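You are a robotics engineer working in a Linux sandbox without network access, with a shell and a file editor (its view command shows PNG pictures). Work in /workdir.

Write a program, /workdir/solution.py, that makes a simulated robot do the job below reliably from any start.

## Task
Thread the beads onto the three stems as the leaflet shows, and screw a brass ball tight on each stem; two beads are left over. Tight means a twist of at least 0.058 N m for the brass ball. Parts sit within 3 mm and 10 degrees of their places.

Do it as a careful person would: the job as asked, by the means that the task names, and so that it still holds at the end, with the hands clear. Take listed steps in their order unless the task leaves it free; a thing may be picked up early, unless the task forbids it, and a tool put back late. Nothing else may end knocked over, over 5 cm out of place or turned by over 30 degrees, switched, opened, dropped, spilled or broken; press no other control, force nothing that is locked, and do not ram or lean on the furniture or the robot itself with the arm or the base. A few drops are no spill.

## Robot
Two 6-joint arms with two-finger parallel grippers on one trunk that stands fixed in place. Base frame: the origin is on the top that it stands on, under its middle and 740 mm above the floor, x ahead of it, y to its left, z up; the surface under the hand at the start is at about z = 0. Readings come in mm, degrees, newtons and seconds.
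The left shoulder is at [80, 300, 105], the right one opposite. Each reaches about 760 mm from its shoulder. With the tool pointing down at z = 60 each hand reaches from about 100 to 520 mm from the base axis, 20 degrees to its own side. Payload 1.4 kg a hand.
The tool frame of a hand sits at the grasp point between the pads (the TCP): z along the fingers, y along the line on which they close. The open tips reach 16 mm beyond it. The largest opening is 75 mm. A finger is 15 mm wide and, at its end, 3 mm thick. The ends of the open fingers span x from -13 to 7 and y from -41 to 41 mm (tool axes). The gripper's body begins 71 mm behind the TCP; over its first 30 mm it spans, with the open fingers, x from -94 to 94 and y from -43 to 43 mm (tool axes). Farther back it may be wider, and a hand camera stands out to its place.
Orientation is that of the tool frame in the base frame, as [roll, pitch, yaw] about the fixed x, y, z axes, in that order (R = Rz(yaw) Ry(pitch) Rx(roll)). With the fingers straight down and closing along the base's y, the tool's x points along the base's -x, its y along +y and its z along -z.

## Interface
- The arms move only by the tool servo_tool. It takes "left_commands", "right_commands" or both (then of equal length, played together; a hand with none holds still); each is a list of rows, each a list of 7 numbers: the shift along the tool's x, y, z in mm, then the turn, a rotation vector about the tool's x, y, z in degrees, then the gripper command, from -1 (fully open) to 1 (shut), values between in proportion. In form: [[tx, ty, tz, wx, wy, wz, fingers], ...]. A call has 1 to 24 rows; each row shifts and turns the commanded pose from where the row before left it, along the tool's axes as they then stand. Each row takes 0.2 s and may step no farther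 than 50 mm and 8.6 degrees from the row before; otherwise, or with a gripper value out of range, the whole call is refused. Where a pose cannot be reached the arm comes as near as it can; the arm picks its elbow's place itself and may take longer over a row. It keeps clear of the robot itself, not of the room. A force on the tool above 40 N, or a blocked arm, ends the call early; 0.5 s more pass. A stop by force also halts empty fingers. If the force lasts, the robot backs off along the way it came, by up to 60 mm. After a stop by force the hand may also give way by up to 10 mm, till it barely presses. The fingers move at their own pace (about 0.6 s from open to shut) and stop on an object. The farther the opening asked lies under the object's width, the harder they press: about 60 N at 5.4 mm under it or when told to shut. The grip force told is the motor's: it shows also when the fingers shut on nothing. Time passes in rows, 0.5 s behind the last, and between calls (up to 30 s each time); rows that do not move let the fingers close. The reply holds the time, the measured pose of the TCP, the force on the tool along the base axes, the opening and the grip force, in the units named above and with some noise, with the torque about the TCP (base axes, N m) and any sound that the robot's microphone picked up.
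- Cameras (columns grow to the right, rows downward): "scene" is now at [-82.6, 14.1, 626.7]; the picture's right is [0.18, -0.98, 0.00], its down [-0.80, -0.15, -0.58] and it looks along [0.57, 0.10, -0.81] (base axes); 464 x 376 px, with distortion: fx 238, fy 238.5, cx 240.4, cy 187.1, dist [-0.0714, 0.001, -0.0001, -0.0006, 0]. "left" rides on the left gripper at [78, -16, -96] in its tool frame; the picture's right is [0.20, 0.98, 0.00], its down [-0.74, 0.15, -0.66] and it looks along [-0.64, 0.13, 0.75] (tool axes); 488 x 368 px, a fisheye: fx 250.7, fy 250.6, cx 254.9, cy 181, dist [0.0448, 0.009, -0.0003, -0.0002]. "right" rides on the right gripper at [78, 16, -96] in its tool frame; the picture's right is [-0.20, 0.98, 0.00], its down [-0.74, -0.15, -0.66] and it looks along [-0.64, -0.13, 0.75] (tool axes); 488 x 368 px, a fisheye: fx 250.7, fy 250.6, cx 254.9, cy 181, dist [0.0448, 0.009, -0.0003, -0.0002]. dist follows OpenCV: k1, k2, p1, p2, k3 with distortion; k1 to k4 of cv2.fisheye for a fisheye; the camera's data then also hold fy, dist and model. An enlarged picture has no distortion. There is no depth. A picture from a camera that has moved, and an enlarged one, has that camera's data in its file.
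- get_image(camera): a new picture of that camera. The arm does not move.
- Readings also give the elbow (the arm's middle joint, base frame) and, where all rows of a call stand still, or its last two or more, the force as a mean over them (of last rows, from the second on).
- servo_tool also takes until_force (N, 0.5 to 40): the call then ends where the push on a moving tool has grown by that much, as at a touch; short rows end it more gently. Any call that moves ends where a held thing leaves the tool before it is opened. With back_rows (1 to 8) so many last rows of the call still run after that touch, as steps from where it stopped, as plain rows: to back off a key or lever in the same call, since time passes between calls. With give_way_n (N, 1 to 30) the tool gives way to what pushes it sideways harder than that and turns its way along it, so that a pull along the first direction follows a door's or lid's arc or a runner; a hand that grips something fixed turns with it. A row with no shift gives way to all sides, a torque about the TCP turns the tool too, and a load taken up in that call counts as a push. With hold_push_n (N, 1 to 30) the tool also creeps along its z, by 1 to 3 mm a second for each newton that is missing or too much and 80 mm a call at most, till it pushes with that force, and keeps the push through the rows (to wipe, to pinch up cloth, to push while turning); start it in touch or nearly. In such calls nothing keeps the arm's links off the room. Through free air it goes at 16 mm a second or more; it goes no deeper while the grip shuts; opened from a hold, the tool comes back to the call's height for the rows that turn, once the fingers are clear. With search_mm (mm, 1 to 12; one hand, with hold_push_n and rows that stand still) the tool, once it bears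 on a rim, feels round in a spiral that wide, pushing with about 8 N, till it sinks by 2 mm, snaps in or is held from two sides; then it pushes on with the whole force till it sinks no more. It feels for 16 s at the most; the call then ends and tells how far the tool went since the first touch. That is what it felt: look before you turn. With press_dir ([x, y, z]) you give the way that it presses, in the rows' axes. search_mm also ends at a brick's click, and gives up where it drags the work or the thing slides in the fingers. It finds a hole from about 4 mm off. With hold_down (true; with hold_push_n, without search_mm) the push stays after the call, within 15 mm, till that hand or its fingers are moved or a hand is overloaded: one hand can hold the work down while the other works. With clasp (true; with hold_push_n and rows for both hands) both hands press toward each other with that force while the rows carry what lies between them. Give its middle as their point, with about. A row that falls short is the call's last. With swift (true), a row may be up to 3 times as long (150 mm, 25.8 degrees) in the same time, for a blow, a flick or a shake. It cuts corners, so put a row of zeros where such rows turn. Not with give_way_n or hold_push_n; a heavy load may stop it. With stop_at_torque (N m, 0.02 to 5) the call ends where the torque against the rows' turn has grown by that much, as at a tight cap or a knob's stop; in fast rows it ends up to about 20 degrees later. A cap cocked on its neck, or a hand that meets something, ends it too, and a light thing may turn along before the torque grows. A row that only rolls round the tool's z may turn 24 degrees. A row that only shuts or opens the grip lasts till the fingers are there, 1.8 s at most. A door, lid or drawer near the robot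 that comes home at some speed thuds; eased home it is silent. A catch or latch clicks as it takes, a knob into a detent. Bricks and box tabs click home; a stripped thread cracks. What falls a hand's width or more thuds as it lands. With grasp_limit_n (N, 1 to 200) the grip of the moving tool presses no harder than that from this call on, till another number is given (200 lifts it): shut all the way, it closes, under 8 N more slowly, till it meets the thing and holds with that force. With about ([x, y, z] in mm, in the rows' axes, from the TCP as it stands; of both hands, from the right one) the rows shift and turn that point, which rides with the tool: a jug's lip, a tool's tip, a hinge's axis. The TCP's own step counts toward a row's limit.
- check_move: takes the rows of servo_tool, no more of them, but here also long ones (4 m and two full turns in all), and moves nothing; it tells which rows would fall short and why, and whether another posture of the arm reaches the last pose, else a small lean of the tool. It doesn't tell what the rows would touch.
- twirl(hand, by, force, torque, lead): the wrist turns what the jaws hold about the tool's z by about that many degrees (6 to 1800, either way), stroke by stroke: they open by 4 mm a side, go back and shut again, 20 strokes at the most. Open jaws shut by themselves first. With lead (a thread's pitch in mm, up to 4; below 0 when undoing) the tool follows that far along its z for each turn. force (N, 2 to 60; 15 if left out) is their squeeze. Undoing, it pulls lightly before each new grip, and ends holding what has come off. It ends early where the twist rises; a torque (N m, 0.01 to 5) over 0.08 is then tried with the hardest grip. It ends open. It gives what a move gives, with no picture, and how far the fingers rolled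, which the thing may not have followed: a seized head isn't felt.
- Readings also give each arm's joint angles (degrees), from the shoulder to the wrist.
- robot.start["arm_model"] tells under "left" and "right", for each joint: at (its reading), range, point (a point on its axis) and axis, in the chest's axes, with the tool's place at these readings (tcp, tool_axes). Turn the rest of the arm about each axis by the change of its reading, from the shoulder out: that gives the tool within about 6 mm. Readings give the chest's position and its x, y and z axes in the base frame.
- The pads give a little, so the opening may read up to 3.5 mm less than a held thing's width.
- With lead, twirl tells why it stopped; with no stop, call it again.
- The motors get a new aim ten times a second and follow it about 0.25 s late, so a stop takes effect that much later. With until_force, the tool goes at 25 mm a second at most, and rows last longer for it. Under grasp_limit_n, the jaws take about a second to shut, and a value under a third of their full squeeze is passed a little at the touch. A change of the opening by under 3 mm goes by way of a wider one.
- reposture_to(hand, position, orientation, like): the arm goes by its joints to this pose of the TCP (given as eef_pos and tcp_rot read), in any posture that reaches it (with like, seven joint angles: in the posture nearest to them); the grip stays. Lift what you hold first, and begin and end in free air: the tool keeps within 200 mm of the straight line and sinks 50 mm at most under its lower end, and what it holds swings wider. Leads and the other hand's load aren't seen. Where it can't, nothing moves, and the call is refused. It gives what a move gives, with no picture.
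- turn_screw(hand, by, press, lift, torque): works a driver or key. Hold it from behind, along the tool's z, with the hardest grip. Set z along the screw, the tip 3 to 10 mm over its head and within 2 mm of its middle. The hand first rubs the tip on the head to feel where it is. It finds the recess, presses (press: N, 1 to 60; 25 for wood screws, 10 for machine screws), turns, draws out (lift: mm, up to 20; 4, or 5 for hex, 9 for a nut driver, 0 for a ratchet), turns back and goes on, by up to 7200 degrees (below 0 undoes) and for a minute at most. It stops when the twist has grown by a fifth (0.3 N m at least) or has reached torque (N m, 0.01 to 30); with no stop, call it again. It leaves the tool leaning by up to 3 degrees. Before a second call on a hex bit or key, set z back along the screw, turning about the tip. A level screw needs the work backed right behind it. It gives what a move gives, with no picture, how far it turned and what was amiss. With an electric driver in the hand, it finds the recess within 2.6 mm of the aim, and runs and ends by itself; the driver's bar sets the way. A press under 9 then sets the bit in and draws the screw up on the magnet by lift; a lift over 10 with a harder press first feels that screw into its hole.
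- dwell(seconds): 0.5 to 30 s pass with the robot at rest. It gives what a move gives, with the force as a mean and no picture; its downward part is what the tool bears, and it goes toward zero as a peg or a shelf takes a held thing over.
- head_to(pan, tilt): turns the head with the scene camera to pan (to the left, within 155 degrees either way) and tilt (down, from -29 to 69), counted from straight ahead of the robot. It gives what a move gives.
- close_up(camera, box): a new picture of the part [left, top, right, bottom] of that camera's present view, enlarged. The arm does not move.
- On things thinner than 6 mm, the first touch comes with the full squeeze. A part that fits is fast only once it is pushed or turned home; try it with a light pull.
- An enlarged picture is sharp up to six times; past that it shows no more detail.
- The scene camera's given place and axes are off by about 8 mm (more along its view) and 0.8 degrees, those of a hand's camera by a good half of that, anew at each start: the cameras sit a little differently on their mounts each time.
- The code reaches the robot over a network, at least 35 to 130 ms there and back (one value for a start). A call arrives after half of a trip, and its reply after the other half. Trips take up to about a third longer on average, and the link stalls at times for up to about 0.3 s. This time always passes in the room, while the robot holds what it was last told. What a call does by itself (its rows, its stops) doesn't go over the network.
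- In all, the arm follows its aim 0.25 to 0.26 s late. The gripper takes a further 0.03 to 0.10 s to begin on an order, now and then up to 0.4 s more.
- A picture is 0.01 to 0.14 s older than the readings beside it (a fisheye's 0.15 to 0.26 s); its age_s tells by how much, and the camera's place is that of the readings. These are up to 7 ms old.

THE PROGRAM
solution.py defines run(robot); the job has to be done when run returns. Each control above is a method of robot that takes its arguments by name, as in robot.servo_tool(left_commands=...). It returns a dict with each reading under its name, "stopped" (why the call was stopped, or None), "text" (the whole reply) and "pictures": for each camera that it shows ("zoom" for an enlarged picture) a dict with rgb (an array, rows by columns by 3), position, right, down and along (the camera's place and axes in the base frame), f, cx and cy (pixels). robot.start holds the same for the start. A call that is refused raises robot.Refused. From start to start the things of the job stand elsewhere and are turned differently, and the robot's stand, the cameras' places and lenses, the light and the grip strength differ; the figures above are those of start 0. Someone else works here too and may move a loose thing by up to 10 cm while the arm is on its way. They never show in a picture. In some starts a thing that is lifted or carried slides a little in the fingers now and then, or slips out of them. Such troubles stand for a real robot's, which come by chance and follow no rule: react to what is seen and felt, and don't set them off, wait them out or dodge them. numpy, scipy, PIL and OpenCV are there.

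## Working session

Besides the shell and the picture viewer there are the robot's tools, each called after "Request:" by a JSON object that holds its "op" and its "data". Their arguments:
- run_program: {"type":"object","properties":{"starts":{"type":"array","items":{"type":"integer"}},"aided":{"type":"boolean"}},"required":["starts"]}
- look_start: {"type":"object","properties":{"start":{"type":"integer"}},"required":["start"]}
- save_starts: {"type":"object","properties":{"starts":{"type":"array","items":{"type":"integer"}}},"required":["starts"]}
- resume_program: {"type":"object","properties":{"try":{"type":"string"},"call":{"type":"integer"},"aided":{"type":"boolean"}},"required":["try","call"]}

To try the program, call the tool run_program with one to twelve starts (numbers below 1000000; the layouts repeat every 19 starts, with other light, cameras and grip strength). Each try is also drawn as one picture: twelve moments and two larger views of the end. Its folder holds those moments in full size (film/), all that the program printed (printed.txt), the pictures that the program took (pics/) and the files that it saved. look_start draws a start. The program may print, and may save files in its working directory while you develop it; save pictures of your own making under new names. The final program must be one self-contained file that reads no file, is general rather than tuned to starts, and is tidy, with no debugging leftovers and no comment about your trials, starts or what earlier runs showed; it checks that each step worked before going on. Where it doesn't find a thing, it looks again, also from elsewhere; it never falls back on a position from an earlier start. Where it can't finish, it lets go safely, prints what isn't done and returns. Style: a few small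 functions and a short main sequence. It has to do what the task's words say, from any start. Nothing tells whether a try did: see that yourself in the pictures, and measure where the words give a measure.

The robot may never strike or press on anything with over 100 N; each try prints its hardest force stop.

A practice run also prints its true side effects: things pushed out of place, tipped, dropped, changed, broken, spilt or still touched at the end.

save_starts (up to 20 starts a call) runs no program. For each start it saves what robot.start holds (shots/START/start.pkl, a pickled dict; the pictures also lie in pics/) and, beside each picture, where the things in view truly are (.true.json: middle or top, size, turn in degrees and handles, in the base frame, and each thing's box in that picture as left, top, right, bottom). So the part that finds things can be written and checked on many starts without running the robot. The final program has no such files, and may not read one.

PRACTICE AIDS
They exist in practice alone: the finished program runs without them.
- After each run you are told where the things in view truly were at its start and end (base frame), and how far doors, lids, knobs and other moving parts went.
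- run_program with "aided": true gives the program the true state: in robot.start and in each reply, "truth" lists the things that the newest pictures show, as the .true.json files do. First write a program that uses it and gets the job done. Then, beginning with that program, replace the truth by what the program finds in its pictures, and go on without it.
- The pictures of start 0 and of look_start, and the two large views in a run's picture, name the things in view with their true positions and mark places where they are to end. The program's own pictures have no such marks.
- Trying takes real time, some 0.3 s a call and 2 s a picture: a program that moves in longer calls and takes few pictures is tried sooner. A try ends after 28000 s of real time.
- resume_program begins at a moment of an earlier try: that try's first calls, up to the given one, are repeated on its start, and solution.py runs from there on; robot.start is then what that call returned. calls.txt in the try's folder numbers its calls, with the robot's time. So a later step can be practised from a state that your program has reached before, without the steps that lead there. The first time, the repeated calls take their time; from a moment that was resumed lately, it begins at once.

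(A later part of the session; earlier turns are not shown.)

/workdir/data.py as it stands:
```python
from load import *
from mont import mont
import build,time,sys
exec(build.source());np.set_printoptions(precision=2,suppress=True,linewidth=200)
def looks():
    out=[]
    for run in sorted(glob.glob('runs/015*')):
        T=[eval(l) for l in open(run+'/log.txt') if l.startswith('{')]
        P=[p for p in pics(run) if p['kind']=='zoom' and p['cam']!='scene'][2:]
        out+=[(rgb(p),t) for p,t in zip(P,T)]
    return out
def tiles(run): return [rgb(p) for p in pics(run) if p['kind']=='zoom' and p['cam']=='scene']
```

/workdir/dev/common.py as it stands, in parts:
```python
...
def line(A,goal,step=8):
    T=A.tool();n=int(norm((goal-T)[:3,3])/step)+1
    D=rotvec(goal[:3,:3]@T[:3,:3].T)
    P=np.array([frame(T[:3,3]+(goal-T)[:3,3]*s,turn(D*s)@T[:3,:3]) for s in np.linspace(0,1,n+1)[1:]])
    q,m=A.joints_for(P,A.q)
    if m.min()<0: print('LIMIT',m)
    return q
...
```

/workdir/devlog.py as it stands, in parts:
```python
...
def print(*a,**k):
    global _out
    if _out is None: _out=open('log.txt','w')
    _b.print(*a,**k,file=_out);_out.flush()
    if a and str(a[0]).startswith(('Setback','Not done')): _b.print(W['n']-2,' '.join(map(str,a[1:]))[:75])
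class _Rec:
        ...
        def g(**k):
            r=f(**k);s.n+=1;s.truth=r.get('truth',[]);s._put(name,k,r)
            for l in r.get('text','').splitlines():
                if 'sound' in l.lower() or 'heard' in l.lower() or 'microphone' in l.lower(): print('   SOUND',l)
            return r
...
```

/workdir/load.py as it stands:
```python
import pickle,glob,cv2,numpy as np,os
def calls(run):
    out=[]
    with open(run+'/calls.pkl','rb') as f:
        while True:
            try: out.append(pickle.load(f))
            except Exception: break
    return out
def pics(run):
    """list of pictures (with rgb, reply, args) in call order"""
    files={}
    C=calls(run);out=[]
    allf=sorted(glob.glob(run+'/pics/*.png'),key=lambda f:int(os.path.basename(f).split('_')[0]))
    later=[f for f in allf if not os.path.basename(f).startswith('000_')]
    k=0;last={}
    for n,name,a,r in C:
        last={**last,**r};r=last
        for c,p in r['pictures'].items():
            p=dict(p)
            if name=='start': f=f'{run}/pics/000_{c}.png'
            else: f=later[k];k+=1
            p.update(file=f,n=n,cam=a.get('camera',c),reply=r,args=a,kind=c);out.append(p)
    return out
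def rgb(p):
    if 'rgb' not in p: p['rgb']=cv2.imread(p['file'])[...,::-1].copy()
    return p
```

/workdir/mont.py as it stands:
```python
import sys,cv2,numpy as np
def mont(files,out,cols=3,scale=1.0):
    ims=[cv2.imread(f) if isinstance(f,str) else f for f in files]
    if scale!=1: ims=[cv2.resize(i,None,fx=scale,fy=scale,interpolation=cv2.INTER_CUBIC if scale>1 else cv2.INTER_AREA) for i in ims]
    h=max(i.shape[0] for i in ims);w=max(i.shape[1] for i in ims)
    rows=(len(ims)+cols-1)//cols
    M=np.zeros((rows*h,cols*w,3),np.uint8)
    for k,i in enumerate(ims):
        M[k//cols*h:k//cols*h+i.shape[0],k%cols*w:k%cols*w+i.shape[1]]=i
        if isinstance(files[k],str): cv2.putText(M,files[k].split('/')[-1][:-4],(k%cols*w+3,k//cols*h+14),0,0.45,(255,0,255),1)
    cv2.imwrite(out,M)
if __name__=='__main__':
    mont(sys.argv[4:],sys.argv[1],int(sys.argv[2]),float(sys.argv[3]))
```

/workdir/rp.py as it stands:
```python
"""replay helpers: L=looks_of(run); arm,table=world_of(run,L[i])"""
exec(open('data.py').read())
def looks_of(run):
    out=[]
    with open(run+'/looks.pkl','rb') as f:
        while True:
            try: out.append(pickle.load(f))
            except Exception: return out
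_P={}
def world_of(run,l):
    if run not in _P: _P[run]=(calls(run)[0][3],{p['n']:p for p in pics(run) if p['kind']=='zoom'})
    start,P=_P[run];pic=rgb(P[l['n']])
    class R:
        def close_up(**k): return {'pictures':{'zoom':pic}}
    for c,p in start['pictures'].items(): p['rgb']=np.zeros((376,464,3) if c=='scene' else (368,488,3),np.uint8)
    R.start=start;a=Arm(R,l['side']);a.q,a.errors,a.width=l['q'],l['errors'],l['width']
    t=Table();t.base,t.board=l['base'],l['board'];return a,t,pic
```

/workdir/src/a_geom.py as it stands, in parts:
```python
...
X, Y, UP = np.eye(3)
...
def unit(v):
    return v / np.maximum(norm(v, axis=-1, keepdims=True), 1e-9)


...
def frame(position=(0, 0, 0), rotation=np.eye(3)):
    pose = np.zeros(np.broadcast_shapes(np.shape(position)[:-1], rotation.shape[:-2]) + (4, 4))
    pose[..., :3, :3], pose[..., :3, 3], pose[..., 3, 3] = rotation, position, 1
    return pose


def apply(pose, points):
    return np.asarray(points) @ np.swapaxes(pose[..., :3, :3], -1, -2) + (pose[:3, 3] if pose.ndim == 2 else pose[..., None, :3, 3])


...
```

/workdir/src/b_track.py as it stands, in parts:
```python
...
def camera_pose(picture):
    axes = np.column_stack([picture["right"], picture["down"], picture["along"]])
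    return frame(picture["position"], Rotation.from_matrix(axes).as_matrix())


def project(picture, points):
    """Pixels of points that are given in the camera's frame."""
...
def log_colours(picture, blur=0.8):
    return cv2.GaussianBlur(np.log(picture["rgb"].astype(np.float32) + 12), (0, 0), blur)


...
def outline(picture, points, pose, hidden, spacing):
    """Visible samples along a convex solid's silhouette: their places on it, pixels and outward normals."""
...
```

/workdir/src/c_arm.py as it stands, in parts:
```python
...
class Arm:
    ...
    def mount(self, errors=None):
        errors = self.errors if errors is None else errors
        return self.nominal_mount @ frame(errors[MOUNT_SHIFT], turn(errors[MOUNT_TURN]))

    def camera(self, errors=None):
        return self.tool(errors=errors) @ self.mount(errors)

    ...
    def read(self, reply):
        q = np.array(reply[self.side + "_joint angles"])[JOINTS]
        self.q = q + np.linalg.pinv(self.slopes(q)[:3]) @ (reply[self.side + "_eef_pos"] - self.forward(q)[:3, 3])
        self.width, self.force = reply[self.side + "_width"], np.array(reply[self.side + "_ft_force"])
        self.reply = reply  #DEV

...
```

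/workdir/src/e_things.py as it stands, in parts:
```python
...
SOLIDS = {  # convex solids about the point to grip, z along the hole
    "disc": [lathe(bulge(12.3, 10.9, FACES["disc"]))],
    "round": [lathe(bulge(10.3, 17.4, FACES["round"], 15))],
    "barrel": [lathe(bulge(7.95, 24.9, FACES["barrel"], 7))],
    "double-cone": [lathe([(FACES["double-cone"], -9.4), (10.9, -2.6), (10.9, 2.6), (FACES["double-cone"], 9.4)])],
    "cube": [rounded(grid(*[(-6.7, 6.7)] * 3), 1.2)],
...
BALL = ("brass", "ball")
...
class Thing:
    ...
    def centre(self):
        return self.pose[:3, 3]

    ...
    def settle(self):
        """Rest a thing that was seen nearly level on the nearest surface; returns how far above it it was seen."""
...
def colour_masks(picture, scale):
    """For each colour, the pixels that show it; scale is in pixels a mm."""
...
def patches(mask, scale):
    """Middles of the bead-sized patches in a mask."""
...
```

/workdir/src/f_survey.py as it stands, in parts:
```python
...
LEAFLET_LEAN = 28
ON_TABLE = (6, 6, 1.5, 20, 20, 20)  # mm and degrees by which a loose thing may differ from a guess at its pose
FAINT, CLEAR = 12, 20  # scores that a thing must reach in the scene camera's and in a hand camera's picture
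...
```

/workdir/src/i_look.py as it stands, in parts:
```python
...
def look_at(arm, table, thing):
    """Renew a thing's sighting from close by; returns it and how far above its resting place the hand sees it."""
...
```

```bash
cd /workdir && cat > t_a.py <<'E'
exec(open('rp.py').read())
run='runs/024_start0';L=[l for l in looks_of(run) if l['shown'] in(125,126,127,131,132)]
for l in L:
    a,t,pic=world_of(run,l);cam=a.camera();im=pic['rgb'][...,::-1].copy()
    e=np.int32(project(pic,apply(inv(cam)@t.board,[[165,40,12],[165,110,12]])));cv2.line(im,*e,(0,0,255))
    T=frame([483,33,27.9])
    for s in SOLIDS['ball']:
        for p in outline(pic,s,inv(cam)@T,np.zeros(im.shape[:2],np.uint8),5)[1]: cv2.circle(im,p.astype(int),1,(0,255,0),-1)
    cv2.imwrite(f"v/b{l['shown']}.png",im);print(l['shown'],a.side,a.errors)
for run in ('runs/024_start0','runs/024_start11'):
  for l in looks_of(run):
    if l['what']=='look' and l['truth'] is not None:
        a,t,pic=world_of(run,l);c=a.camera()[:3,3];w=unit(l['pose'][:3,3]-c);d=l['truth']-l['pose'][:3,3];print(l['side'][0],l['kind'],l['truth'].round(),a.q.round(),round(d@w,1),d-d@w*w,round(l['score']))
E
python3 t_a.py;python3 mont.py v/a.png 4 0.65 v/b12[567].png v/b13[12].png
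```

```text
125 left [ 0.61  0.56 -0.54  0.24  0.91 -0.3   0.07  0.15  0.11 -0.02 -0.06 -0.07  3.61  4.2  -0.88  3.08  2.27  0.43 -0.14 -0.07 -0.  ]
126 left [ 0.61  0.56 -0.54  0.24  0.91 -0.3   0.07  0.15  0.11 -0.02 -0.06 -0.07  3.61  4.2  -0.88  3.08  2.27  0.43 -0.14 -0.07 -0.  ]
127 left [ 0.61  0.56 -0.54  0.24  0.91 -0.3   0.07  0.15  0.11 -0.02 -0.06 -0.07  3.61  4.2  -0.88  3.08  2.27  0.43 -0.14 -0.07 -0.  ]
132 right [-0.19 -0.44  0.02 -1.47 -0.3   1.53  0.15 -0.03 -0.01  0.02 -0.17 -0.   -2.9   2.99 -0.59 -1.95  0.37 -0.69 -0.05 -0.05 -0.13]
132 right [-0.19 -0.44  0.02 -1.47 -0.3   1.53  0.15 -0.03 -0.01  0.02 -0.17 -0.   -2.9   2.99 -0.59 -1.95  0.37 -0.69 -0.05 -0.05 -0.13]
l ('orange', 'disc') [260. 149.  18.] [ 44. -14. 127.  52. 109.  53.] 1.4 [0.95 1.59 1.3 ] 119
r ('teal', 'round') [ 183. -163.    9.] [ 59. -26. 137.  61. 113.  65.] 0.1 [ 0.57 -0.9   0.87] 94
r ('yellow', 'barrel') [ 453. -281.   25.] [  0.  13. 101.  44.  82. -19.] -0.7 [ 1.36 -2.94  0.64] 103
r ('white', 'round') [ 402. -241.   21.] [  8.   3. 113.  41.  85. -13.] 0.5 [ 1.59 -3.08  0.78] 97
l ('red', 'double-cone') [299. 112.  22.] [ 44.  -4. 119.  46. 106.  42.] 0.2 [1.06 0.44 1.15] 93
r ('blue', 'barrel') [ 312. -176.   25.] [ 30. -11. 125.  46. 102.  26.] 1.2 [ 1.53 -1.08  1.81] 78
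l ('white', 'cube') [317. 290.   8.] [-16. -18. 137.  42.  53. -60.] 3.9 [ 2.08 -1.15  3.48] 54
l ('red', 'round') [236. 208.  21.] [ 35. -31. 137.  52. 104.  34.] 1.5 [ 2.14 -0.8   2.  ] 99
r ('teal', 'barrel') [ 229. -229.   25.] [ 32. -31. 137.  60. 109.  47.] 0.6 [ 0.96 -1.45  1.64] 90
r ('teal', 'disc') [ 347. -271.   18.] [ 10.  -7. 122.  47. 106.  36.] 0.7 [ 0.21 -1.18  0.9 ] 103
l ('blue', 'cube') [340. 180.  20.] [ 28. -22. 139.  23. 100.  13.] 3.7 [1.79 1.28 2.48] 64
r ('yellow', 'round') [ 282. -233.   21.] [ 24. -18. 130.  54. 110.  49.] 0.9 [ 0.15 -1.55  1.1 ] 97
r ('white', 'disc') [ 365. -176.   18.] [ 23.  -0. 116.  42.  96.  10.] 0.8 [ 0.75 -0.14  0.77] 111
l ('orange', 'round') [368. 245.  21.] [ 22.  -4. 121.  45. 120.  58.] 3.9 [2.18 1.63 3.55] 66
r ('brass', 'ball') [193. -43.  16.] [ 60. -11. 127.  41.  87. -10.] -0.6 [ 1.18 -0.5   0.07] 66
l ('orange', 'disc') [223. 101.  11.] [ 80. -10. 131.  56. 111. -93.] -0.5 [-1.34  0.82  0.06] 49
l ('orange', 'disc') [290. 359.   6.] [-15. -31. 142.  38.  89.  -2.] 1.9 [2.15 0.39 2.29] 108
r ('teal', 'round') [ 237. -216.   21.] [ 35. -27. 136.  60. 111.  63.] 1.3 [ 0.61 -0.93  1.14] 88
r ('yellow', 'barrel') [ 410. -397.    8.] [-27.  29.  83.  72.  81.  57.] 0.7 [ 2.81 -2.55  0.71] 81
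r ('yellow', 'barrel') [140. -79.  13.] [ 69.  -9. 124.  58.  96.  48.] -0.6 [ 0.42 -0.48  0.23] 95
r ('white', 'round') [ 445. -314.   21.] [ -5.   8. 107.  40.  83. -13.] 1.9 [ 1.74 -3.07  1.76] 100
r ('red', 'double-cone') [318.  44.  22.] [ 58.  24.  85.  56. 110.  56.] -0.7 [-0.4  -0.96 -0.29] 89
r ('blue', 'barrel') [ 315. -226.   25.] [ 16. -19. 132.  42.  91.   6.] 1.8 [ 2.1  -0.61  2.29] 79
r ('white', 'cube') [319. 154.  20.] [ 58.  44.  56.  60.  74. -34.] -4.7 [-0.58 -2.89 -3.41] 64
l ('red', 'round') [287. 196.  21.] [ 40. -15. 129.  55. 119.  70.] 1.2 [1.03 1.03 1.75] 98
r ('teal', 'barrel') [ 261. -280.   25.] [ 14. -26. 134.  59. 111.  62.] 0.0 [ 1.16 -0.44  1.1 ] 87
r ('yellow', 'double-cone') [443.  90.  22.] [47. 48. 47. 60. 96. 16.] -3.6 [-1.95  0.31 -1.95] 72
r ('teal', 'disc') [ 287. -394.    6.] [-15. -10. 127.  55. 113.  73.] -1.0 [ 1.92 -0.21 -0.12] 96
r ('blue', 'cube') [345. 107.  20.] [ 60.  43.  56.  69. 111.  61.] -4.6 [-3.01  0.23 -3.46] 69
r ('yellow', 'round') [ 288. -213.   21.] [ 13. -19. 131.  50.  71. -44.] 0.8 [0.42 0.48 0.69] 104
r ('white', 'disc') [ 427. -254.   18.] [  8.   6. 109.  40.  96.  17.] 2.3 [ 0.28 -0.42  0.4 ] 105
r ('orange', 'round') [415. 144.  21.] [52. 60. 27. 68. 90.  2.] -2.5 [ 0.19 -2.53 -1.79] 75
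r ('orange', 'round') [415. 144.  21.] [52. 57. 31. 66. 90.  2.] -2.7 [ 0.75 -2.89 -1.58] 76
r ('brass', 'ball') [217. -92.  16.] [ 61. -15. 130.  48. 108.  48.] -1.2 [-0.28 -1.05 -0.39] 45
```

View /workdir/v/a.png

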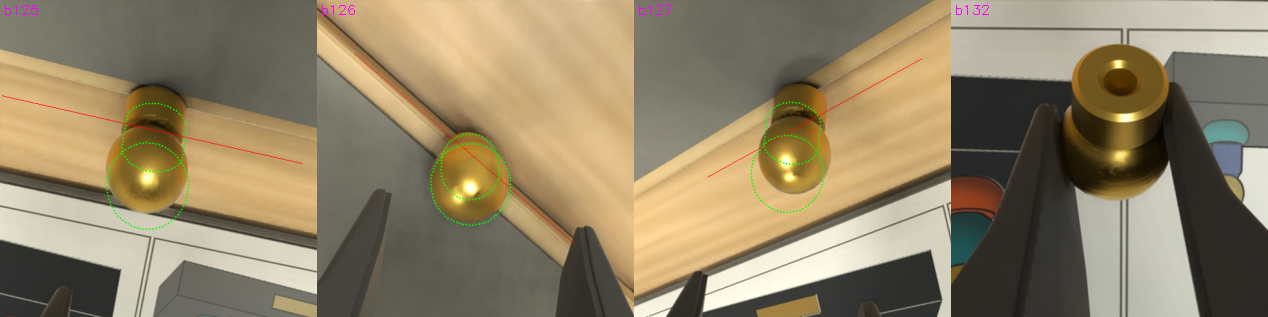

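```bash
cd /workdir && cat t_rec.py; ls runs | head -60 | tr '\n' ' '; head -c 1500 runs/015_start49/log.txt; grep -h -A1 "shut" runs/024*/log.txt | grep -v "shut\|^--" | head -3; grep -h -A2 "shut" runs/024*/log.txt | grep "in hand" | cut -c1-100
```

```text
exec(open('data.py').read())
def draw(im,p,C,th,col=(0,255,0)):
    T=inv(C)@th.pose
    for s,_ in features(th.shape,T):
        cv2.polylines(im,[np.int32(cv2.convexHull(np.float32(project(p,apply(T,s))))*16)],True,col,1,cv2.LINE_AA,4)
def first(p,t):
    C=camera_pose(p);c=np.array(t['centre']);cc=apply(inv(C),c);scale=p['f']/cc[2]
    colour=t['name'].split()[0].replace('brass','yellow')
    P=list(patches(colour_masks(p,scale)[colour],scale))
    if not P: return
    m=min(P,key=lambda x:norm(x-project(p,cc)))
    return C,m,recognise(p,C,np.zeros(p['rgb'].shape[:2],np.uint8),colour,on_plane(p,C,m,c[2]+4*('ball' in t['name'])),{s:RESTING[s] for s in SHAPES_OF[colour]},(0.95,1,1.05))
def one(a):
    i,(p,t)=a
    return None if i in (21,22,23,68,55,58) else first(p,t)
if __name__=='__main__':
  from multiprocessing import Pool
  V=[];t0=time.time();OUT=[];L=looks();cv2.setNumThreads(1)
  for i,((p,t),r) in enumerate(zip(L,Pool(2).map(one,list(enumerate(L))))):
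    im=p['rgb'][...,::-1].copy()
    if r is None: continue
    C,e,R=r;th=R[0];tilt=angle(th.pose[:3,2],UP);tt=min(t['tilt'],180-t['tilt']);o=[x for x in R if x.shape!=th.shape][0]
    if th.shape not in t['name'] or abs(min(tilt,180-tilt)-tt)>8 or th.score-o.score<10 or tt: print(i,t['name'],t['tilt'],[(x.shape,round(x.score),round(angle(x.pose[:3,2],UP)),x.found) for x in (th,o)])
    draw(im,p,C,th)
    u=np.clip(e.astype(int),100,388);im=im[u[1]-100:u[1]+100,u[0]-100:u[0]+100].copy();cv2.putText(im,str(i),(3,14),0,.5,(255,255,255),1);V.append(im);OUT.append((i,th.shape,inv(C)@th.pose,th.score,th.found))
  print(time.time()-t0);mont(V,'v/a.png',11,0.8);pickle.dump(OUT,open('first.pkl','wb'))
002_start1 003_start0 004_start1 004_start11 004_start13 004_start14 004_start15 004_start18 004_start2 004_start3 004_start4 004_start5 004_start7 004_start9 005_start0 006_start0 007_start20 007_start30 007_start33 008_start19 009_start19 009_start21 009_start24 009_start25 010_start0 011_start0 012_start0 013_start0 014_start0 015_start39 015_start41 015_start43 015_start49 015_start50 015_start52 016_start18 017_start18 018_start0 018_start1 018_start11 018_start3 019_start0 019_start1 019_start11 019_start3 020_start0 020_start1 020_start11 020_start3 021_start1 022_start1 023_start1 024_start0 024_start11    fit 1 mount [0.76 0.85] [-2.23 -1.62  2.23  0.34 -0.57  0.63]
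   fit 2 mount [0.93 0.98] [-4.74 -0.95 10.59  0.18 -0.05 -0.49]
{'name': 'red round bead', 'centre': [275.0, 192.0, 21.0], 'size': [21.0, 21.0, 18.0], 'yaw': -49.0, 'tilt': 0, 'foot_top_z': [12.0, 30.0]}
{'name': 'white cube bead', 'centre': [308.0, 150.0, 20.0], 'size': [16.0, 16.0, 16.0], 'yaw': -90.0, 'tilt': 0, 'foot_top_z': [12.0, 28.0]}
{'name': 'orange round bead', 'centre': [404.0, 141.0, 21.0], 'size': [21.0, 21.0, 18.0], 'yaw': 60.0, 'tilt': 0, 'foot_top_z': [12.0, 30.0]}
{'name': 'blue cube bead', 'centre': [334.0, 103.0, 20.0], 'size': [16.0, 16.0, 16.0], 'yaw': -94.0, 'tilt': 0, 'foot_top_z': [12.0, 28.0]}
{'name': 'orange disc bead', 'centre': [212.0, 96.0, 11.0], 'size': [25.0, 25.0, 11.0], 'yaw': -68.0, 'tilt': 52, 'foot_top_z': [-6.0, 28.0]}
{'name': 'yellow double-cone bead', 'centre': [432.0, 87.0, 22.0], 'size': [22.0, 22.0, 19.0], 'yaw': -92.0, 'tilt': 0, 'foot_top_z': [12.0, 31.0]}
{'name': 'red double-cone bead', 'centre': [308.0, 40.0, 22.0], 'size': [22.0, 22.0, 19.0], 'yaw': -90.0, 'tilt': 0, 'foot_top_z': [12.0, 31.0]}
{'name': 'yellow barrel bead', 'centre': [405.0, -400.0, 8.0], 'size': [16.0, 16.0, 25.0], 'yaw': -176.0, 'tilt': 87, 'foot_top_z': [-2.0, 18.0]}
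{'name': 'teal disc bead', 'centre': [282.0, -398.0, 6.0], 'size': [25.0, 25.0, 11.0], 'yaw': -75.0, 'tilt': 0, 'foot_top_z': [0.0, 11.0]}
{'name': 'white round bead', 'centre': [439.0, -316.0, 21.0], 'size': [21.0, 21.0, 18.0   TRUE hand ('orange', 'disc') depth 0.6 across [-0.14  2.11  0.7 ] tilt 0 1
   TRUE hand ('teal', 'round') depth -2.3 across [ 0.14 -0.87  0.66] tilt 180 1
   TRUE hand ('yellow', 'barrel') depth -0.4 across [ 0.87 -0.91  1.49] tilt 0 0
   fit 16 in hand 102 [ 4.26  0.09 14.48] moved [-1.03 -0.52  1.48] 0.9
   fit 23 in hand 59 [ 0.05  0.11 11.52] moved [-2.02 -0.07  1.61] 0.9
   fit 30 in hand 52 [-1.44  0.32 10.4 ] moved [0.24 1.51 1.22] 0.5
   fit 37 in hand 49 [ 1.42  0.12 11.51] moved [0.31 0.13 1.14] 0.5
   fit 44 in hand 59 [-1.11  0.15  9.88] moved [-0.97  0.2  -0.27] 0.7
   fit 51 in hand 47 [-1.53  0.32  6.66] moved [ 0.38  0.45 -2.2 ] 1.6
   fit 58 in hand 40 [ 1.9   0.18 14.99] moved [-1.44  1.03  2.79] 1.9
   fit 65 in hand 66 [ 1.64  0.12 11.78] moved [-0.3   0.21  1.17] 0.9
   fit 75 in hand 44 [-2.38  0.23  9.36] moved [-1.61  0.59  0.47] 0.0
   fit 82 in hand 59 [-0.16  0.09 14.49] moved [-1.84 -0.02  4.03] 1.5
   fit 89 in hand 97 [ 3.6   0.11 13.91] moved [-1.22  1.14  1.05] 0.3
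   fit 98 in hand 42 [ 1.36  0.15 13.86] moved [-1.36 -0.15  2.29] 2.0
   fit 105 in hand 62 [-0.33  0.12 11.35] moved [-2.47  0.05  0.82] 0.4
   fit 112 in hand 78 [ 2.73  0.11 13.46] moved [-1.34  0.79  0.85] 0.2
   fit 119 in hand 63 [-1.54  0.1  16.11] moved [-3.34 -0.59  4.66] 0.5
   fit 133 in hand 24 [ 1.53  0.21 11.22] moved [2.81 0.68 2.11] 25.1
   fit 135 in hand 54 [-0.98  0.16  9.18] moved [-0.18  1.   -0.16] 2.2
   fit 16 in hand 42 [ 5.81  0.27 12.29] moved [ 1.81  0.3  -0.63] 47.8
   fit 18 in hand 94 [ 2.81  0.14 14.96] moved [-1.86 -0.07  2.44] 0.8
   fit 25 in hand 63 [ 1.7   0.11 10.43] moved [-0.64  1.1  -0.06] 0.8
   fit 32 in hand 35 [ 0.44  0.27 11.28] moved [ 0.42 -0.33 -0.51] 5.3
   fit 34 in hand 47 [-2.54  0.22  7.61] moved [-0.95 -0.18 -0.59] 0.3
   fit 50 in hand 64 [ 3.66  0.07 14.  ] moved [2.49 0.58 3.17] 0.9
   fit 57 in hand 58 [1.12 0.05 8.75] moved [ 2.41 -0.39 -1.81] 0.6
   fit 67 in hand 49 [-3.7   0.21  9.38] moved [-0.97  0.01  0.58] 0.2
   fit 74 in hand 58 [4.88 0.04 8.79] moved [ 3.43  0.35 -3.77] 1.5
   fit 81 in hand 64 [-0.36  0.19 13.44] moved [-0.45 -0.33  1.02] 1.8
   fit 88 in hand 51 [-2.34  0.13  9.46] moved [-0.4  -0.43  0.79] 5.3
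   fit 95 in hand 73 [ 3.94 -0.08  7.92] moved [ 4.67  0.07 -3.25] 0.7
   fit 102 in hand 86 [ 3.69  0.05 11.88] moved [-1.01  0.38 -0.74] 0.9
   fit 111 in hand 61 [6.79 0.02 7.94] moved [ 4.84  0.7  -4.39] 0.9
   fit 123 in hand 60 [ 2.23  0.05 10.08] moved [-0.17 -0.98 -0.24] 0.8
   fit 130 in hand 80 [ 5.52  0.25 14.07] moved [0.08 0.64 1.12] 0.8
   fit 142 in hand 74 [ 6.03 -0.02  7.41] moved [ 3.77  0.25 -4.4 ] 0.2
   fit 149 in hand 47 [-0.67  0.06  7.08] moved [ 1.09  0.7  -2.69] 0.8
```

```bash
cd /workdir && ls runs/*/looks.pkl; cat > t_b.py <<'E'
exec(open('rp.py').read())
show=lambda *a:0
PAIRS=[]
for run in sorted(glob.glob('runs/024*')):
    L=looks_of(run)
    PAIRS+=[(run,a,b) for a,b in zip(L,L[1:]) if a['what']=='look' and b['what']=='hand' and a['kind']==b['kind']]
def one(p):
    global ON_TABLE
    run,l,h=p;a,t,pic=world_of(run,l);out=[]
    old=Thing(l['kind'],l['pose']);rise=old.settle();old=old.centre+np.clip(rise,-3,4)*UP
    true=old+h['tool'][:3,:3]@(h['pose'][:3,3]-h['prior'][1][:3,3]);w=unit(old-a.camera()[:3,3])
    for sz in (1.5,3,6):
        ON_TABLE=(6,6,sz,20,20,20) if sz<6 else (10,10,sz,20,20,20)
        t.sightings=[];things,rise=look_at(a,t,Thing(*l['prior']));th=things[0]
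        out.append(((true-(SEEN[0]))@w,th.score,th.score-things[1].score,th.kind==l['kind']))
    return l['kind'],l['side'],np.array(out)
SEEN=[0]
def CHECK(arm,th,*a): SEEN[0]=th.centre.copy()
if __name__=='__main__':
    from multiprocessing import Pool
    cv2.setNumThreads(1);R=Pool(2).map(one,PAIRS)
    for k,s,o in sorted(R,key=lambda r:r[0][::-1]): print(k,s[0],o[:,0],o[:,1].round(),o[:,2].round(),o[:,3])
    print(np.array([r[2][:,0] for r in R]).std(0),np.array([r[2][:,0] for r in R]).mean(0))
E
time python3 t_b.py
```

```text
runs/020_start0/looks.pkl
runs/020_start1/looks.pkl
runs/020_start11/looks.pkl
runs/020_start3/looks.pkl
runs/024_start0/looks.pkl
runs/024_start11/looks.pkl
('brass', 'ball') r [-0.15  0.04  0.15] [66. 66. 66.] [34. 34. 32.] [1. 1. 1.]
('brass', 'ball') r [-2.89 -1.3   0.39] [45. 57. 60.] [ 2. 14. 15.] [1. 1. 1.]
('blue', 'barrel') r [-2.21 -4.3  -4.95] [78. 89. 93.] [35. 49. 49.] [1. 1. 1.]
('blue', 'barrel') r [ 0.9  -0.99 -1.49] [79. 92. 92.] [43. 56. 57.] [1. 1. 1.]
('teal', 'barrel') r [ 1.   -0.93 -1.19] [90. 89. 89.] [44. 43. 41.] [1. 1. 1.]
('teal', 'barrel') r [ 0.92  0.16 -0.25] [87. 89. 90.] [45. 46. 46.] [1. 1. 1.]
('yellow', 'barrel') r [ 0.98  0.2  -0.13] [103. 105. 105.] [54. 57. 57.] [1. 1. 1.]
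('yellow', 'barrel') r [-0.63 -0.6  -0.6 ] [81. 83. 83.] [56. 57. 57.] [1. 1. 1.]
('yellow', 'barrel') r [-0.41 -1.57 -1.67] [95. 98. 98.] [60. 63. 62.] [1. 1. 1.]
('blue', 'cube') l [2.57 1.89 1.82] [64. 65. 70.] [29. 32. 35.] [1. 1. 1.]
('blue', 'cube') r [-6.04 -2.81 -2.27] [69. 76. 76.] [22. 30. 36.] [1. 1. 1.]
('white', 'cube') l [ 3.14 -0.31 -0.9 ] [54. 60. 61.] [26. 33. 33.] [1. 1. 1.]
('white', 'cube') r [-4.85 -1.67  0.62] [64. 82. 88.] [30. 46. 53.] [1. 1. 1.]
('orange', 'disc') l [1.69 2.08 2.26] [119. 117. 117.] [87. 78. 79.] [1. 1. 1.]
('orange', 'disc') l [-1.18 -0.87 -0.08] [49. 53. 51.] [17. 21. 20.] [1. 1. 1.]
('orange', 'disc') l [2.92 2.35 1.95] [108. 108. 110.] [78. 78. 80.] [1. 1. 1.]
('teal', 'disc') r [1.32 1.5  1.6 ] [103. 103. 103.] [70. 70. 70.] [1. 1. 1.]
('teal', 'disc') r [-0.43  0.64  0.51] [96. 98. 99.] [64. 69. 72.] [1. 1. 1.]
('white', 'disc') r [1.19 2.31 2.06] [111. 111. 111.] [74. 72. 71.] [1. 1. 1.]
('white', 'disc') r [0.97 0.41 0.18] [105. 105. 105.] [67. 67. 65.] [1. 1. 1.]
('red', 'double-cone') l [ 0.12 -0.28 -0.51] [93. 94. 94.] [19. 21. 21.] [1. 1. 1.]
('red', 'double-cone') r [-2.55 -1.62 -0.98] [89. 92. 92.] [23. 25. 26.] [1. 1. 1.]
('yellow', 'double-cone') r [-4.8  -0.95  0.24] [ 72.  98. 101.] [14. 39. 39.] [1. 1. 1.]
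('orange', 'round') l [5.4  1.44 1.18] [66. 93. 93.] [27. 55. 50.] [1. 1. 1.]
('orange', 'round') r [-5.53 -1.41 -0.55] [76. 93. 95.] [44. 61. 62.] [1. 1. 1.]
('red', 'round') l [ 1.22  0.35 -0.14] [ 99. 101. 100.] [33. 33. 29.] [1. 1. 1.]
('red', 'round') l [1.01 0.38 0.09] [98. 98. 98.] [35. 33. 32.] [1. 1. 1.]
('teal', 'round') r [2.25 1.52 1.11] [94. 96. 98.] [27. 33. 23.] [1. 1. 1.]
('teal', 'round') r [0.08 0.14 0.22] [88. 88. 89.] [29. 20. 20.] [1. 1. 1.]
('white', 'round') r [0.94 0.84 0.91] [97. 97. 97.] [50. 51. 51.] [1. 1. 1.]
('white', 'round') r [1.91 1.81 1.86] [100. 100. 100.] [53. 53. 55.] [1. 1. 1.]
('yellow', 'round') r [1.68 1.35 1.06] [97. 95. 97.] [43. 35. 33.] [1. 1. 1.]
('yellow', 'round') r [-0.05  0.24  0.56] [104. 104. 103.] [34. 33. 29.] [1. 1. 1.]
[2.55 1.5  1.42] [0.01 0.   0.09]
real	0m50.452s
user	1m31.530s
sys	0m1.841s
```

```bash
cd /workdir && sed -i 's/^ON_TABLE = (6, 6, 1.5, 20, 20, 20)/ON_TABLE = (10, 10, 6, 20, 20, 20)/' src/f_survey.py && cat > t_a.py <<'E'
exec(open('rp.py').read())
run='runs/024_start0';L=[l for l in looks_of(run) if l['what']=='look' and l['prior'][0]==BALL]
for l in L:
    a,t,pic=world_of(run,l);look_at(a,t,Thing(*l['prior']))
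V=[]
def stats(pic,c,name):
    scale=pic['f']/c[2];M=colour_masks(pic,scale);m=M['yellow']|M['orange']
    P=list(patches(m,scale))
    if not P: return
    p=min(P,key=lambda x:norm(x-project(pic,c)))
    disc=norm(np.moveaxis(np.indices(m.shape)[::-1],0,-1)-p,axis=-1)<5.5*scale
    C=log_colours(pic,max(.7,.2*scale))[disc];r,g,b=C.T
    print(name[:22].ljust(22),'scale %.1f'%scale,np.median(r-g).round(2),np.median(b-g).round(2),'g',np.percentile(g,[10,50,90]),'sd',g.std().round(2))
    u=np.clip(p.astype(int),70,np.array(m.shape[::-1])-70);V.append(pic['rgb'][u[1]-70:u[1]+70,u[0]-70:u[0]+70,::-1].copy())
for p,t in looks():
    if t['name'].startswith(('yellow','brass')): stats(p,apply(inv(camera_pose(p)),t['centre']),t['name'])
for run in ('runs/024_start0','runs/024_start11'):
    for l in looks_of(run):
        if l['what']=='look' and l['prior'][0][0] in('yellow','brass'):
            a,t,pic=world_of(run,l);stats(pic,apply(inv(a.camera()),l['pose'][:3,3]),' '.join(l['prior'][0]))
mont(V,'v/a.png',9,1)
E
python3 t_a.py
```

```text
   fit 1 look 5 [ 6.06 -2.51 -4.48] 3 [('yellow round', 48), ('brass ball', 41), ('yellow double-cone', 33), ('yellow barrel', 26)]
   fit 2 look 1 [-3.09  1.31  5.91] 1 [('brass ball', 44), ('yellow barrel', 36), ('yellow double-cone', 27), ('yellow round', 23)]
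   fit 3 look 4 [-1.3   1.92 -3.69] 2 [('brass ball', 67), ('yellow round', 56), ('yellow barrel', 36), ('yellow double-cone', 30)]
   fit 4 look 5 [19.93 -1.61 -4.93] 44 [('yellow double-cone', 50), ('yellow barrel', 29), ('yellow round', 23), ('brass ball', 22)]
   fit 5 look 1 [-1.19  0.64  0.37] 2 [('brass ball', 66), ('yellow round', 34), ('yellow double-cone', 32), ('yellow barrel', 28)]Traceback (most recent call last):
  File "/workdir/t_a.py", line 15, in <module>
    for p,t in looks():
               ~~~~~^^
  File "<string>", line 9, in looks
  File "/workdir/load.py", line 21, in pics
    else: f=later[k];k+=1
            ~~~~~^^^
IndexError: list index out of range
```

View /workdir/v/a.png

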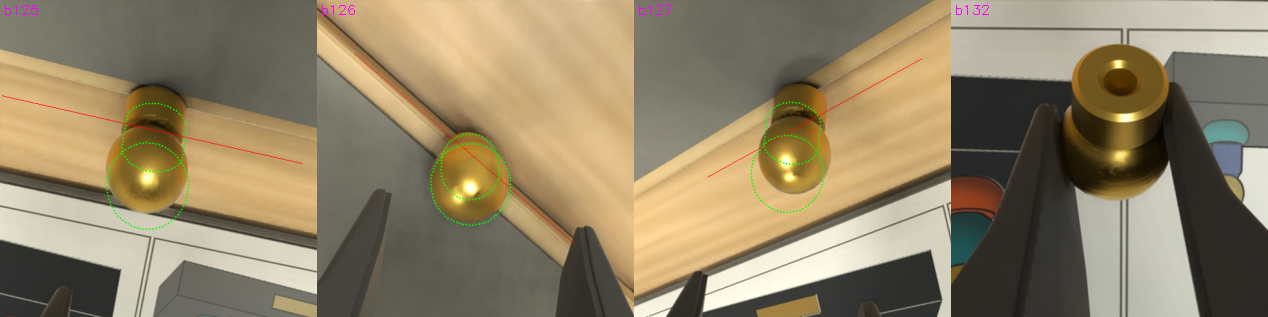

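```bash
cd /workdir && for r in runs/01[5-9]* runs/02*; do echo -n "$r $(ls $r/pics 2>/dev/null | wc -l); "; done; echo; df -h . | tail -1; du -sh runs; ls runs/015_start39 runs/024_start0
```

```text
runs/015_start39 0; runs/015_start41 0; runs/015_start43 0; runs/015_start49 0; runs/015_start50 0; runs/015_start52 0; runs/016_start18 0; runs/017_start18 0; runs/018_start0 0; runs/018_start1 0; runs/018_start11 0; runs/018_start3 0; runs/019_start0 0; runs/019_start1 0; runs/019_start11 0; runs/019_start3 0; runs/020_start0 0; runs/020_start1 0; runs/020_start11 0; runs/020_start3 0; runs/021_start1 6; runs/022_start1 36; runs/023_start1 20; runs/024_start0 322; runs/024_start11 362; 
/dev/vda        252G  1.8G   80G   3% /
250M	runs
runs/015_start39:
calls.pkl
calls.txt
film.png
fits
log.txt
printed.txt
solution.py

runs/024_start0:
calls.pkl
calls.txt
film
film.png
fits
log.txt
looks.pkl
pics
printed.txt
solution.py
states
```

```bash
cd /workdir && cat > keep.sh <<'E'
for r in runs/*/; do r=${r%/}; if [ -d $r/pics ] && [ ! -d $r/kept ]; then cp -al $r/pics $r/kept; fi; done
E
sh keep.sh; sed -i "s#run+'/pics/\*.png'#run+'/kept/*.png'#; s#{run}/pics/000#{run}/kept/000#" load.py; python3 - <<'E'
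s=open('t_a.py').read()
s=s.replace("for p,t in looks():\n    if t['name'].startswith(('yellow','brass')): stats(p,apply(inv(camera_pose(p)),t['centre']),t['name'])\n","")
s=s.replace("for l in L:\n    a,t,pic=world_of(run,l);look_at(a,t,Thing(*l['prior']))\n","")
s=s.replace("l['what']=='look' and l['prior'][0][0] in","l['prior'][0][0] in").replace("inv(a.camera()),l['pose']","inv(a.camera() if l['what']=='look' else a.mount()),l['pose']")
open('t_a.py','w').write(s)
E
python3 t_a.py
```

```text
yellow barrel          scale 6.4 0.24 -1.21 g [4.78 4.91 5.02] sd 0.09
yellow barrel          scale 9.9 0.28 -1.03 g [4.35 4.69 4.84] sd 0.22
yellow barrel          scale 10.0 0.28 -1.09 g [4.5  4.81 4.98] sd 0.21
yellow barrel          scale 10.0 0.27 -1.11 g [4.49 4.82 4.98] sd 0.2
yellow double-cone     scale 6.4 0.21 -1.1 g [5.1  5.13 5.19] sd 0.03
yellow double-cone     scale 9.6 0.24 -1.17 g [4.73 4.98 5.51] sd 0.25
yellow double-cone     scale 10.0 0.24 -1.15 g [4.41 4.82 5.04] sd 0.27
yellow double-cone     scale 10.0 0.24 -1.13 g [4.49 4.9  5.2 ] sd 0.28
yellow round           scale 6.5 0.21 -1.21 g [4.99 5.09 5.17] sd 0.19
yellow round           scale 9.9 0.24 -1.22 g [4.83 5.04 5.11] sd 0.13
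yellow round           scale 9.9 0.24 -1.07 g [4.83 5.   5.07] sd 0.12
yellow round           scale 10.1 0.24 -1.03 g [4.83 5.01 5.08] sd 0.12
brass ball             scale 6.1 0.22 -0.79 g [4.65 4.83 5.41] sd 0.28
brass ball             scale 6.9 0.21 -0.81 g [4.75 5.02 5.47] sd 0.24
brass ball             scale 6.2 0.23 -0.81 g [4.71 4.83 5.42] sd 0.27
brass ball             scale 5.8 0.22 -0.78 g [4.51 4.71 5.28] sd 0.29
brass ball             scale 10.0 0.23 -0.83 g [4.12 4.57 4.91] sd 0.33
brass ball             scale 6.4 0.25 -0.83 g [4.66 4.84 5.26] sd 0.24
brass ball             scale 10.0 0.29 -0.89 g [3.96 4.57 4.82] sd 0.32
brass ball             scale 10.1 0.23 -0.8 g [3.89 4.65 4.95] sd 0.4
brass ball             scale 10.0 0.23 -0.79 g [4.   4.74 5.06] sd 0.4
yellow barrel          scale 6.6 0.16 -1.1 g [5.06 5.13 5.25] sd 0.1
yellow barrel          scale 10.0 0.15 -0.84 g [4.95 5.08 5.36] sd 0.15
yellow barrel          scale 6.8 0.24 -1.24 g [4.82 4.93 4.99] sd 0.09
yellow barrel          scale 10.1 0.27 -1.0 g [4.25 4.63 4.76] sd 0.21
yellow barrel          scale 9.9 0.23 -1.08 g [4.09 4.46 4.66] sd 0.22
yellow barrel          scale 10.1 0.26 -0.9 g [3.98 4.36 4.58] sd 0.23
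yellow barrel          scale 10.0 0.24 -1.08 g [4.14 4.53 4.73] sd 0.23
yellow barrel          scale 9.9 0.25 -0.98 g [4.08 4.47 4.66] sd 0.22
yellow barrel          scale 10.1 0.24 -1.03 g [4.08 4.51 4.7 ] sd 0.24
yellow double-cone     scale 6.2 0.17 -0.98 g [4.9  4.99 5.08] sd 0.07
yellow double-cone     scale 10.5 0.19 -0.98 g [4.69 4.78 5.2 ] sd 0.21
yellow double-cone     scale 10.0 0.18 -0.97 g [4.79 4.89 5.34] sd 0.2
yellow double-cone     scale 10.0 0.18 -0.97 g [4.78 4.89 5.18] sd 0.18
yellow round           scale 6.5 0.17 -1.03 g [4.94 5.13 5.32] sd 0.29
yellow round           scale 10.0 0.23 -0.79 g [4.4  4.59 4.8 ] sd 0.16
yellow round           scale 9.9 0.19 -1.07 g [4.78 4.95 5.05] sd 0.13
yellow round           scale 9.9 0.19 -1.05 g [4.8  4.91 5.01] sd 0.12
brass ball             scale 6.4 0.21 -0.76 g [4.55 4.69 5.12] sd 0.24
brass ball             scale 10.2 0.2 -0.75 g [4.21 4.91 5.1 ] sd 0.35
brass ball             scale 10.1 0.19 -0.74 g [4.13 4.58 4.95] sd 0.33
brass ball             scale 10.1 0.18 -0.73 g [4.28 4.67 5.03] sd 0.31
```

View /workdir/v/a.png

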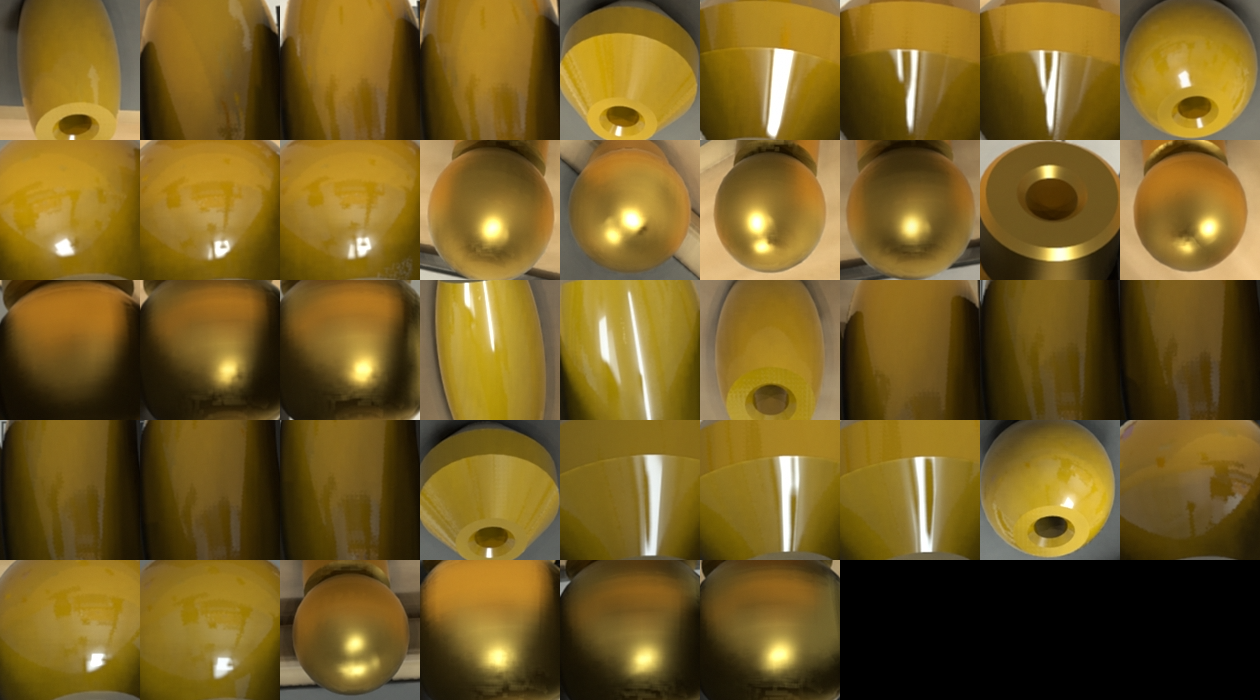

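```bash
cd /workdir && cat ed.py && python3 - <<'E'
import load
C=load.calls('runs/024_start0')
print(C[381][3]['text'][:600]);print(C[382][3]['text'][:300])
import numpy as np;np.set_printoptions(suppress=True,linewidth=200);print(np.array(C[381][2]['right_commands']))
E
```

```text
def sub(f,a,b,count=1):
    s=open(f).read();assert a in s,(f,a);open(f,'w').write(s.replace(a,b,count))
def between(f,a,b,new):
    s=open(f).read();i=s.index(a);j=s.index(b,i) if b else len(s);open(f,'w').write(s[:i]+new+s[j:])
time: 558.3
left_eef_pos: [189.6, 528.4, 219.5]
left_tcp_rot: [-179.0, 19.8, -119.1]
left_ft_force: [2.0, 2.4, 2.8]
left_ft_torque: [0.06, -0.01, 0.12]
left_width: 34.2
left_grip_force: 0.1
left_joint angles: [-61.1, -6.9, 0.0, 88.9, 78.2, 88.9, -0.2]
left_elbow: [56.0, 292.5, 365.9]
right_eef_pos: [329.8, 149.4, 155.2]
right_tcp_rot: [-179.3, 28.9, -101.1]
right_ft_force: [-0.5, -0.4, 2.8]
right_ft_torque: [-0.12, 0.0, -0.14]
right_width: 30.4
right_grip_force: 0.0
right_joint angles: [57.6, 52.5, 0.0, 22.4, 77.7, 80.6, -18.8]
right_elbow: [181.3, -106.5, 263.0]
right joints allow a turn abou
time: 560.7
left_eef_pos: [189.5, 528.3, 219.5]
left_tcp_rot: [-179.0, 19.8, -119.2]
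left_ft_force: [1.7, 2.3, 2.5]
left_mean force: [2.14, 2.1, 2.18]
left_ft_torque: [0.07, -0.02, 0.07]
left_width: 34.2
left_grip_force: 0.0
left_joint angles: [-61.1, -6.9, 0.0, 88.9, 78.2, 88.9, -0.2]
left_elbow: [
[[-21.4         29.3         -0.4         -4.21        -1.36        -6.17         0.20533333]
 [-15.9         21.           2.2         -2.76        -0.15        -5.54         0.20533333]
 [-15.7         20.1          4.6         -2.75        -0.3         -5.58         0.20533333]
 [-15.4         18.9          6.8         -2.73        -0.44        -5.6          0.20533333]
 [-14.9         17.7          8.9         -2.7         -0.6         -5.63         0.20533333]
 [-14.2         16.6         10.9         -2.67        -0.74        -5.65         0.20533333]
 [-13.1         15.6         12.7         -2.63        -0.89        -5.67         0.20533333]
 [-12.1         14.7         14.2         -2.59        -1.03        -5.69         0.20533333]
 [-10.7         13.9         15.5         -2.53        -1.18        -5.71         0.20533333]
 [ -9.3         13.4         16.6         -2.47        -1.31        -5.72         0.20533333]
 [ -7.9         13.1         17.4         -2.41        -1.45        -5.73         0.20533333]]
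```

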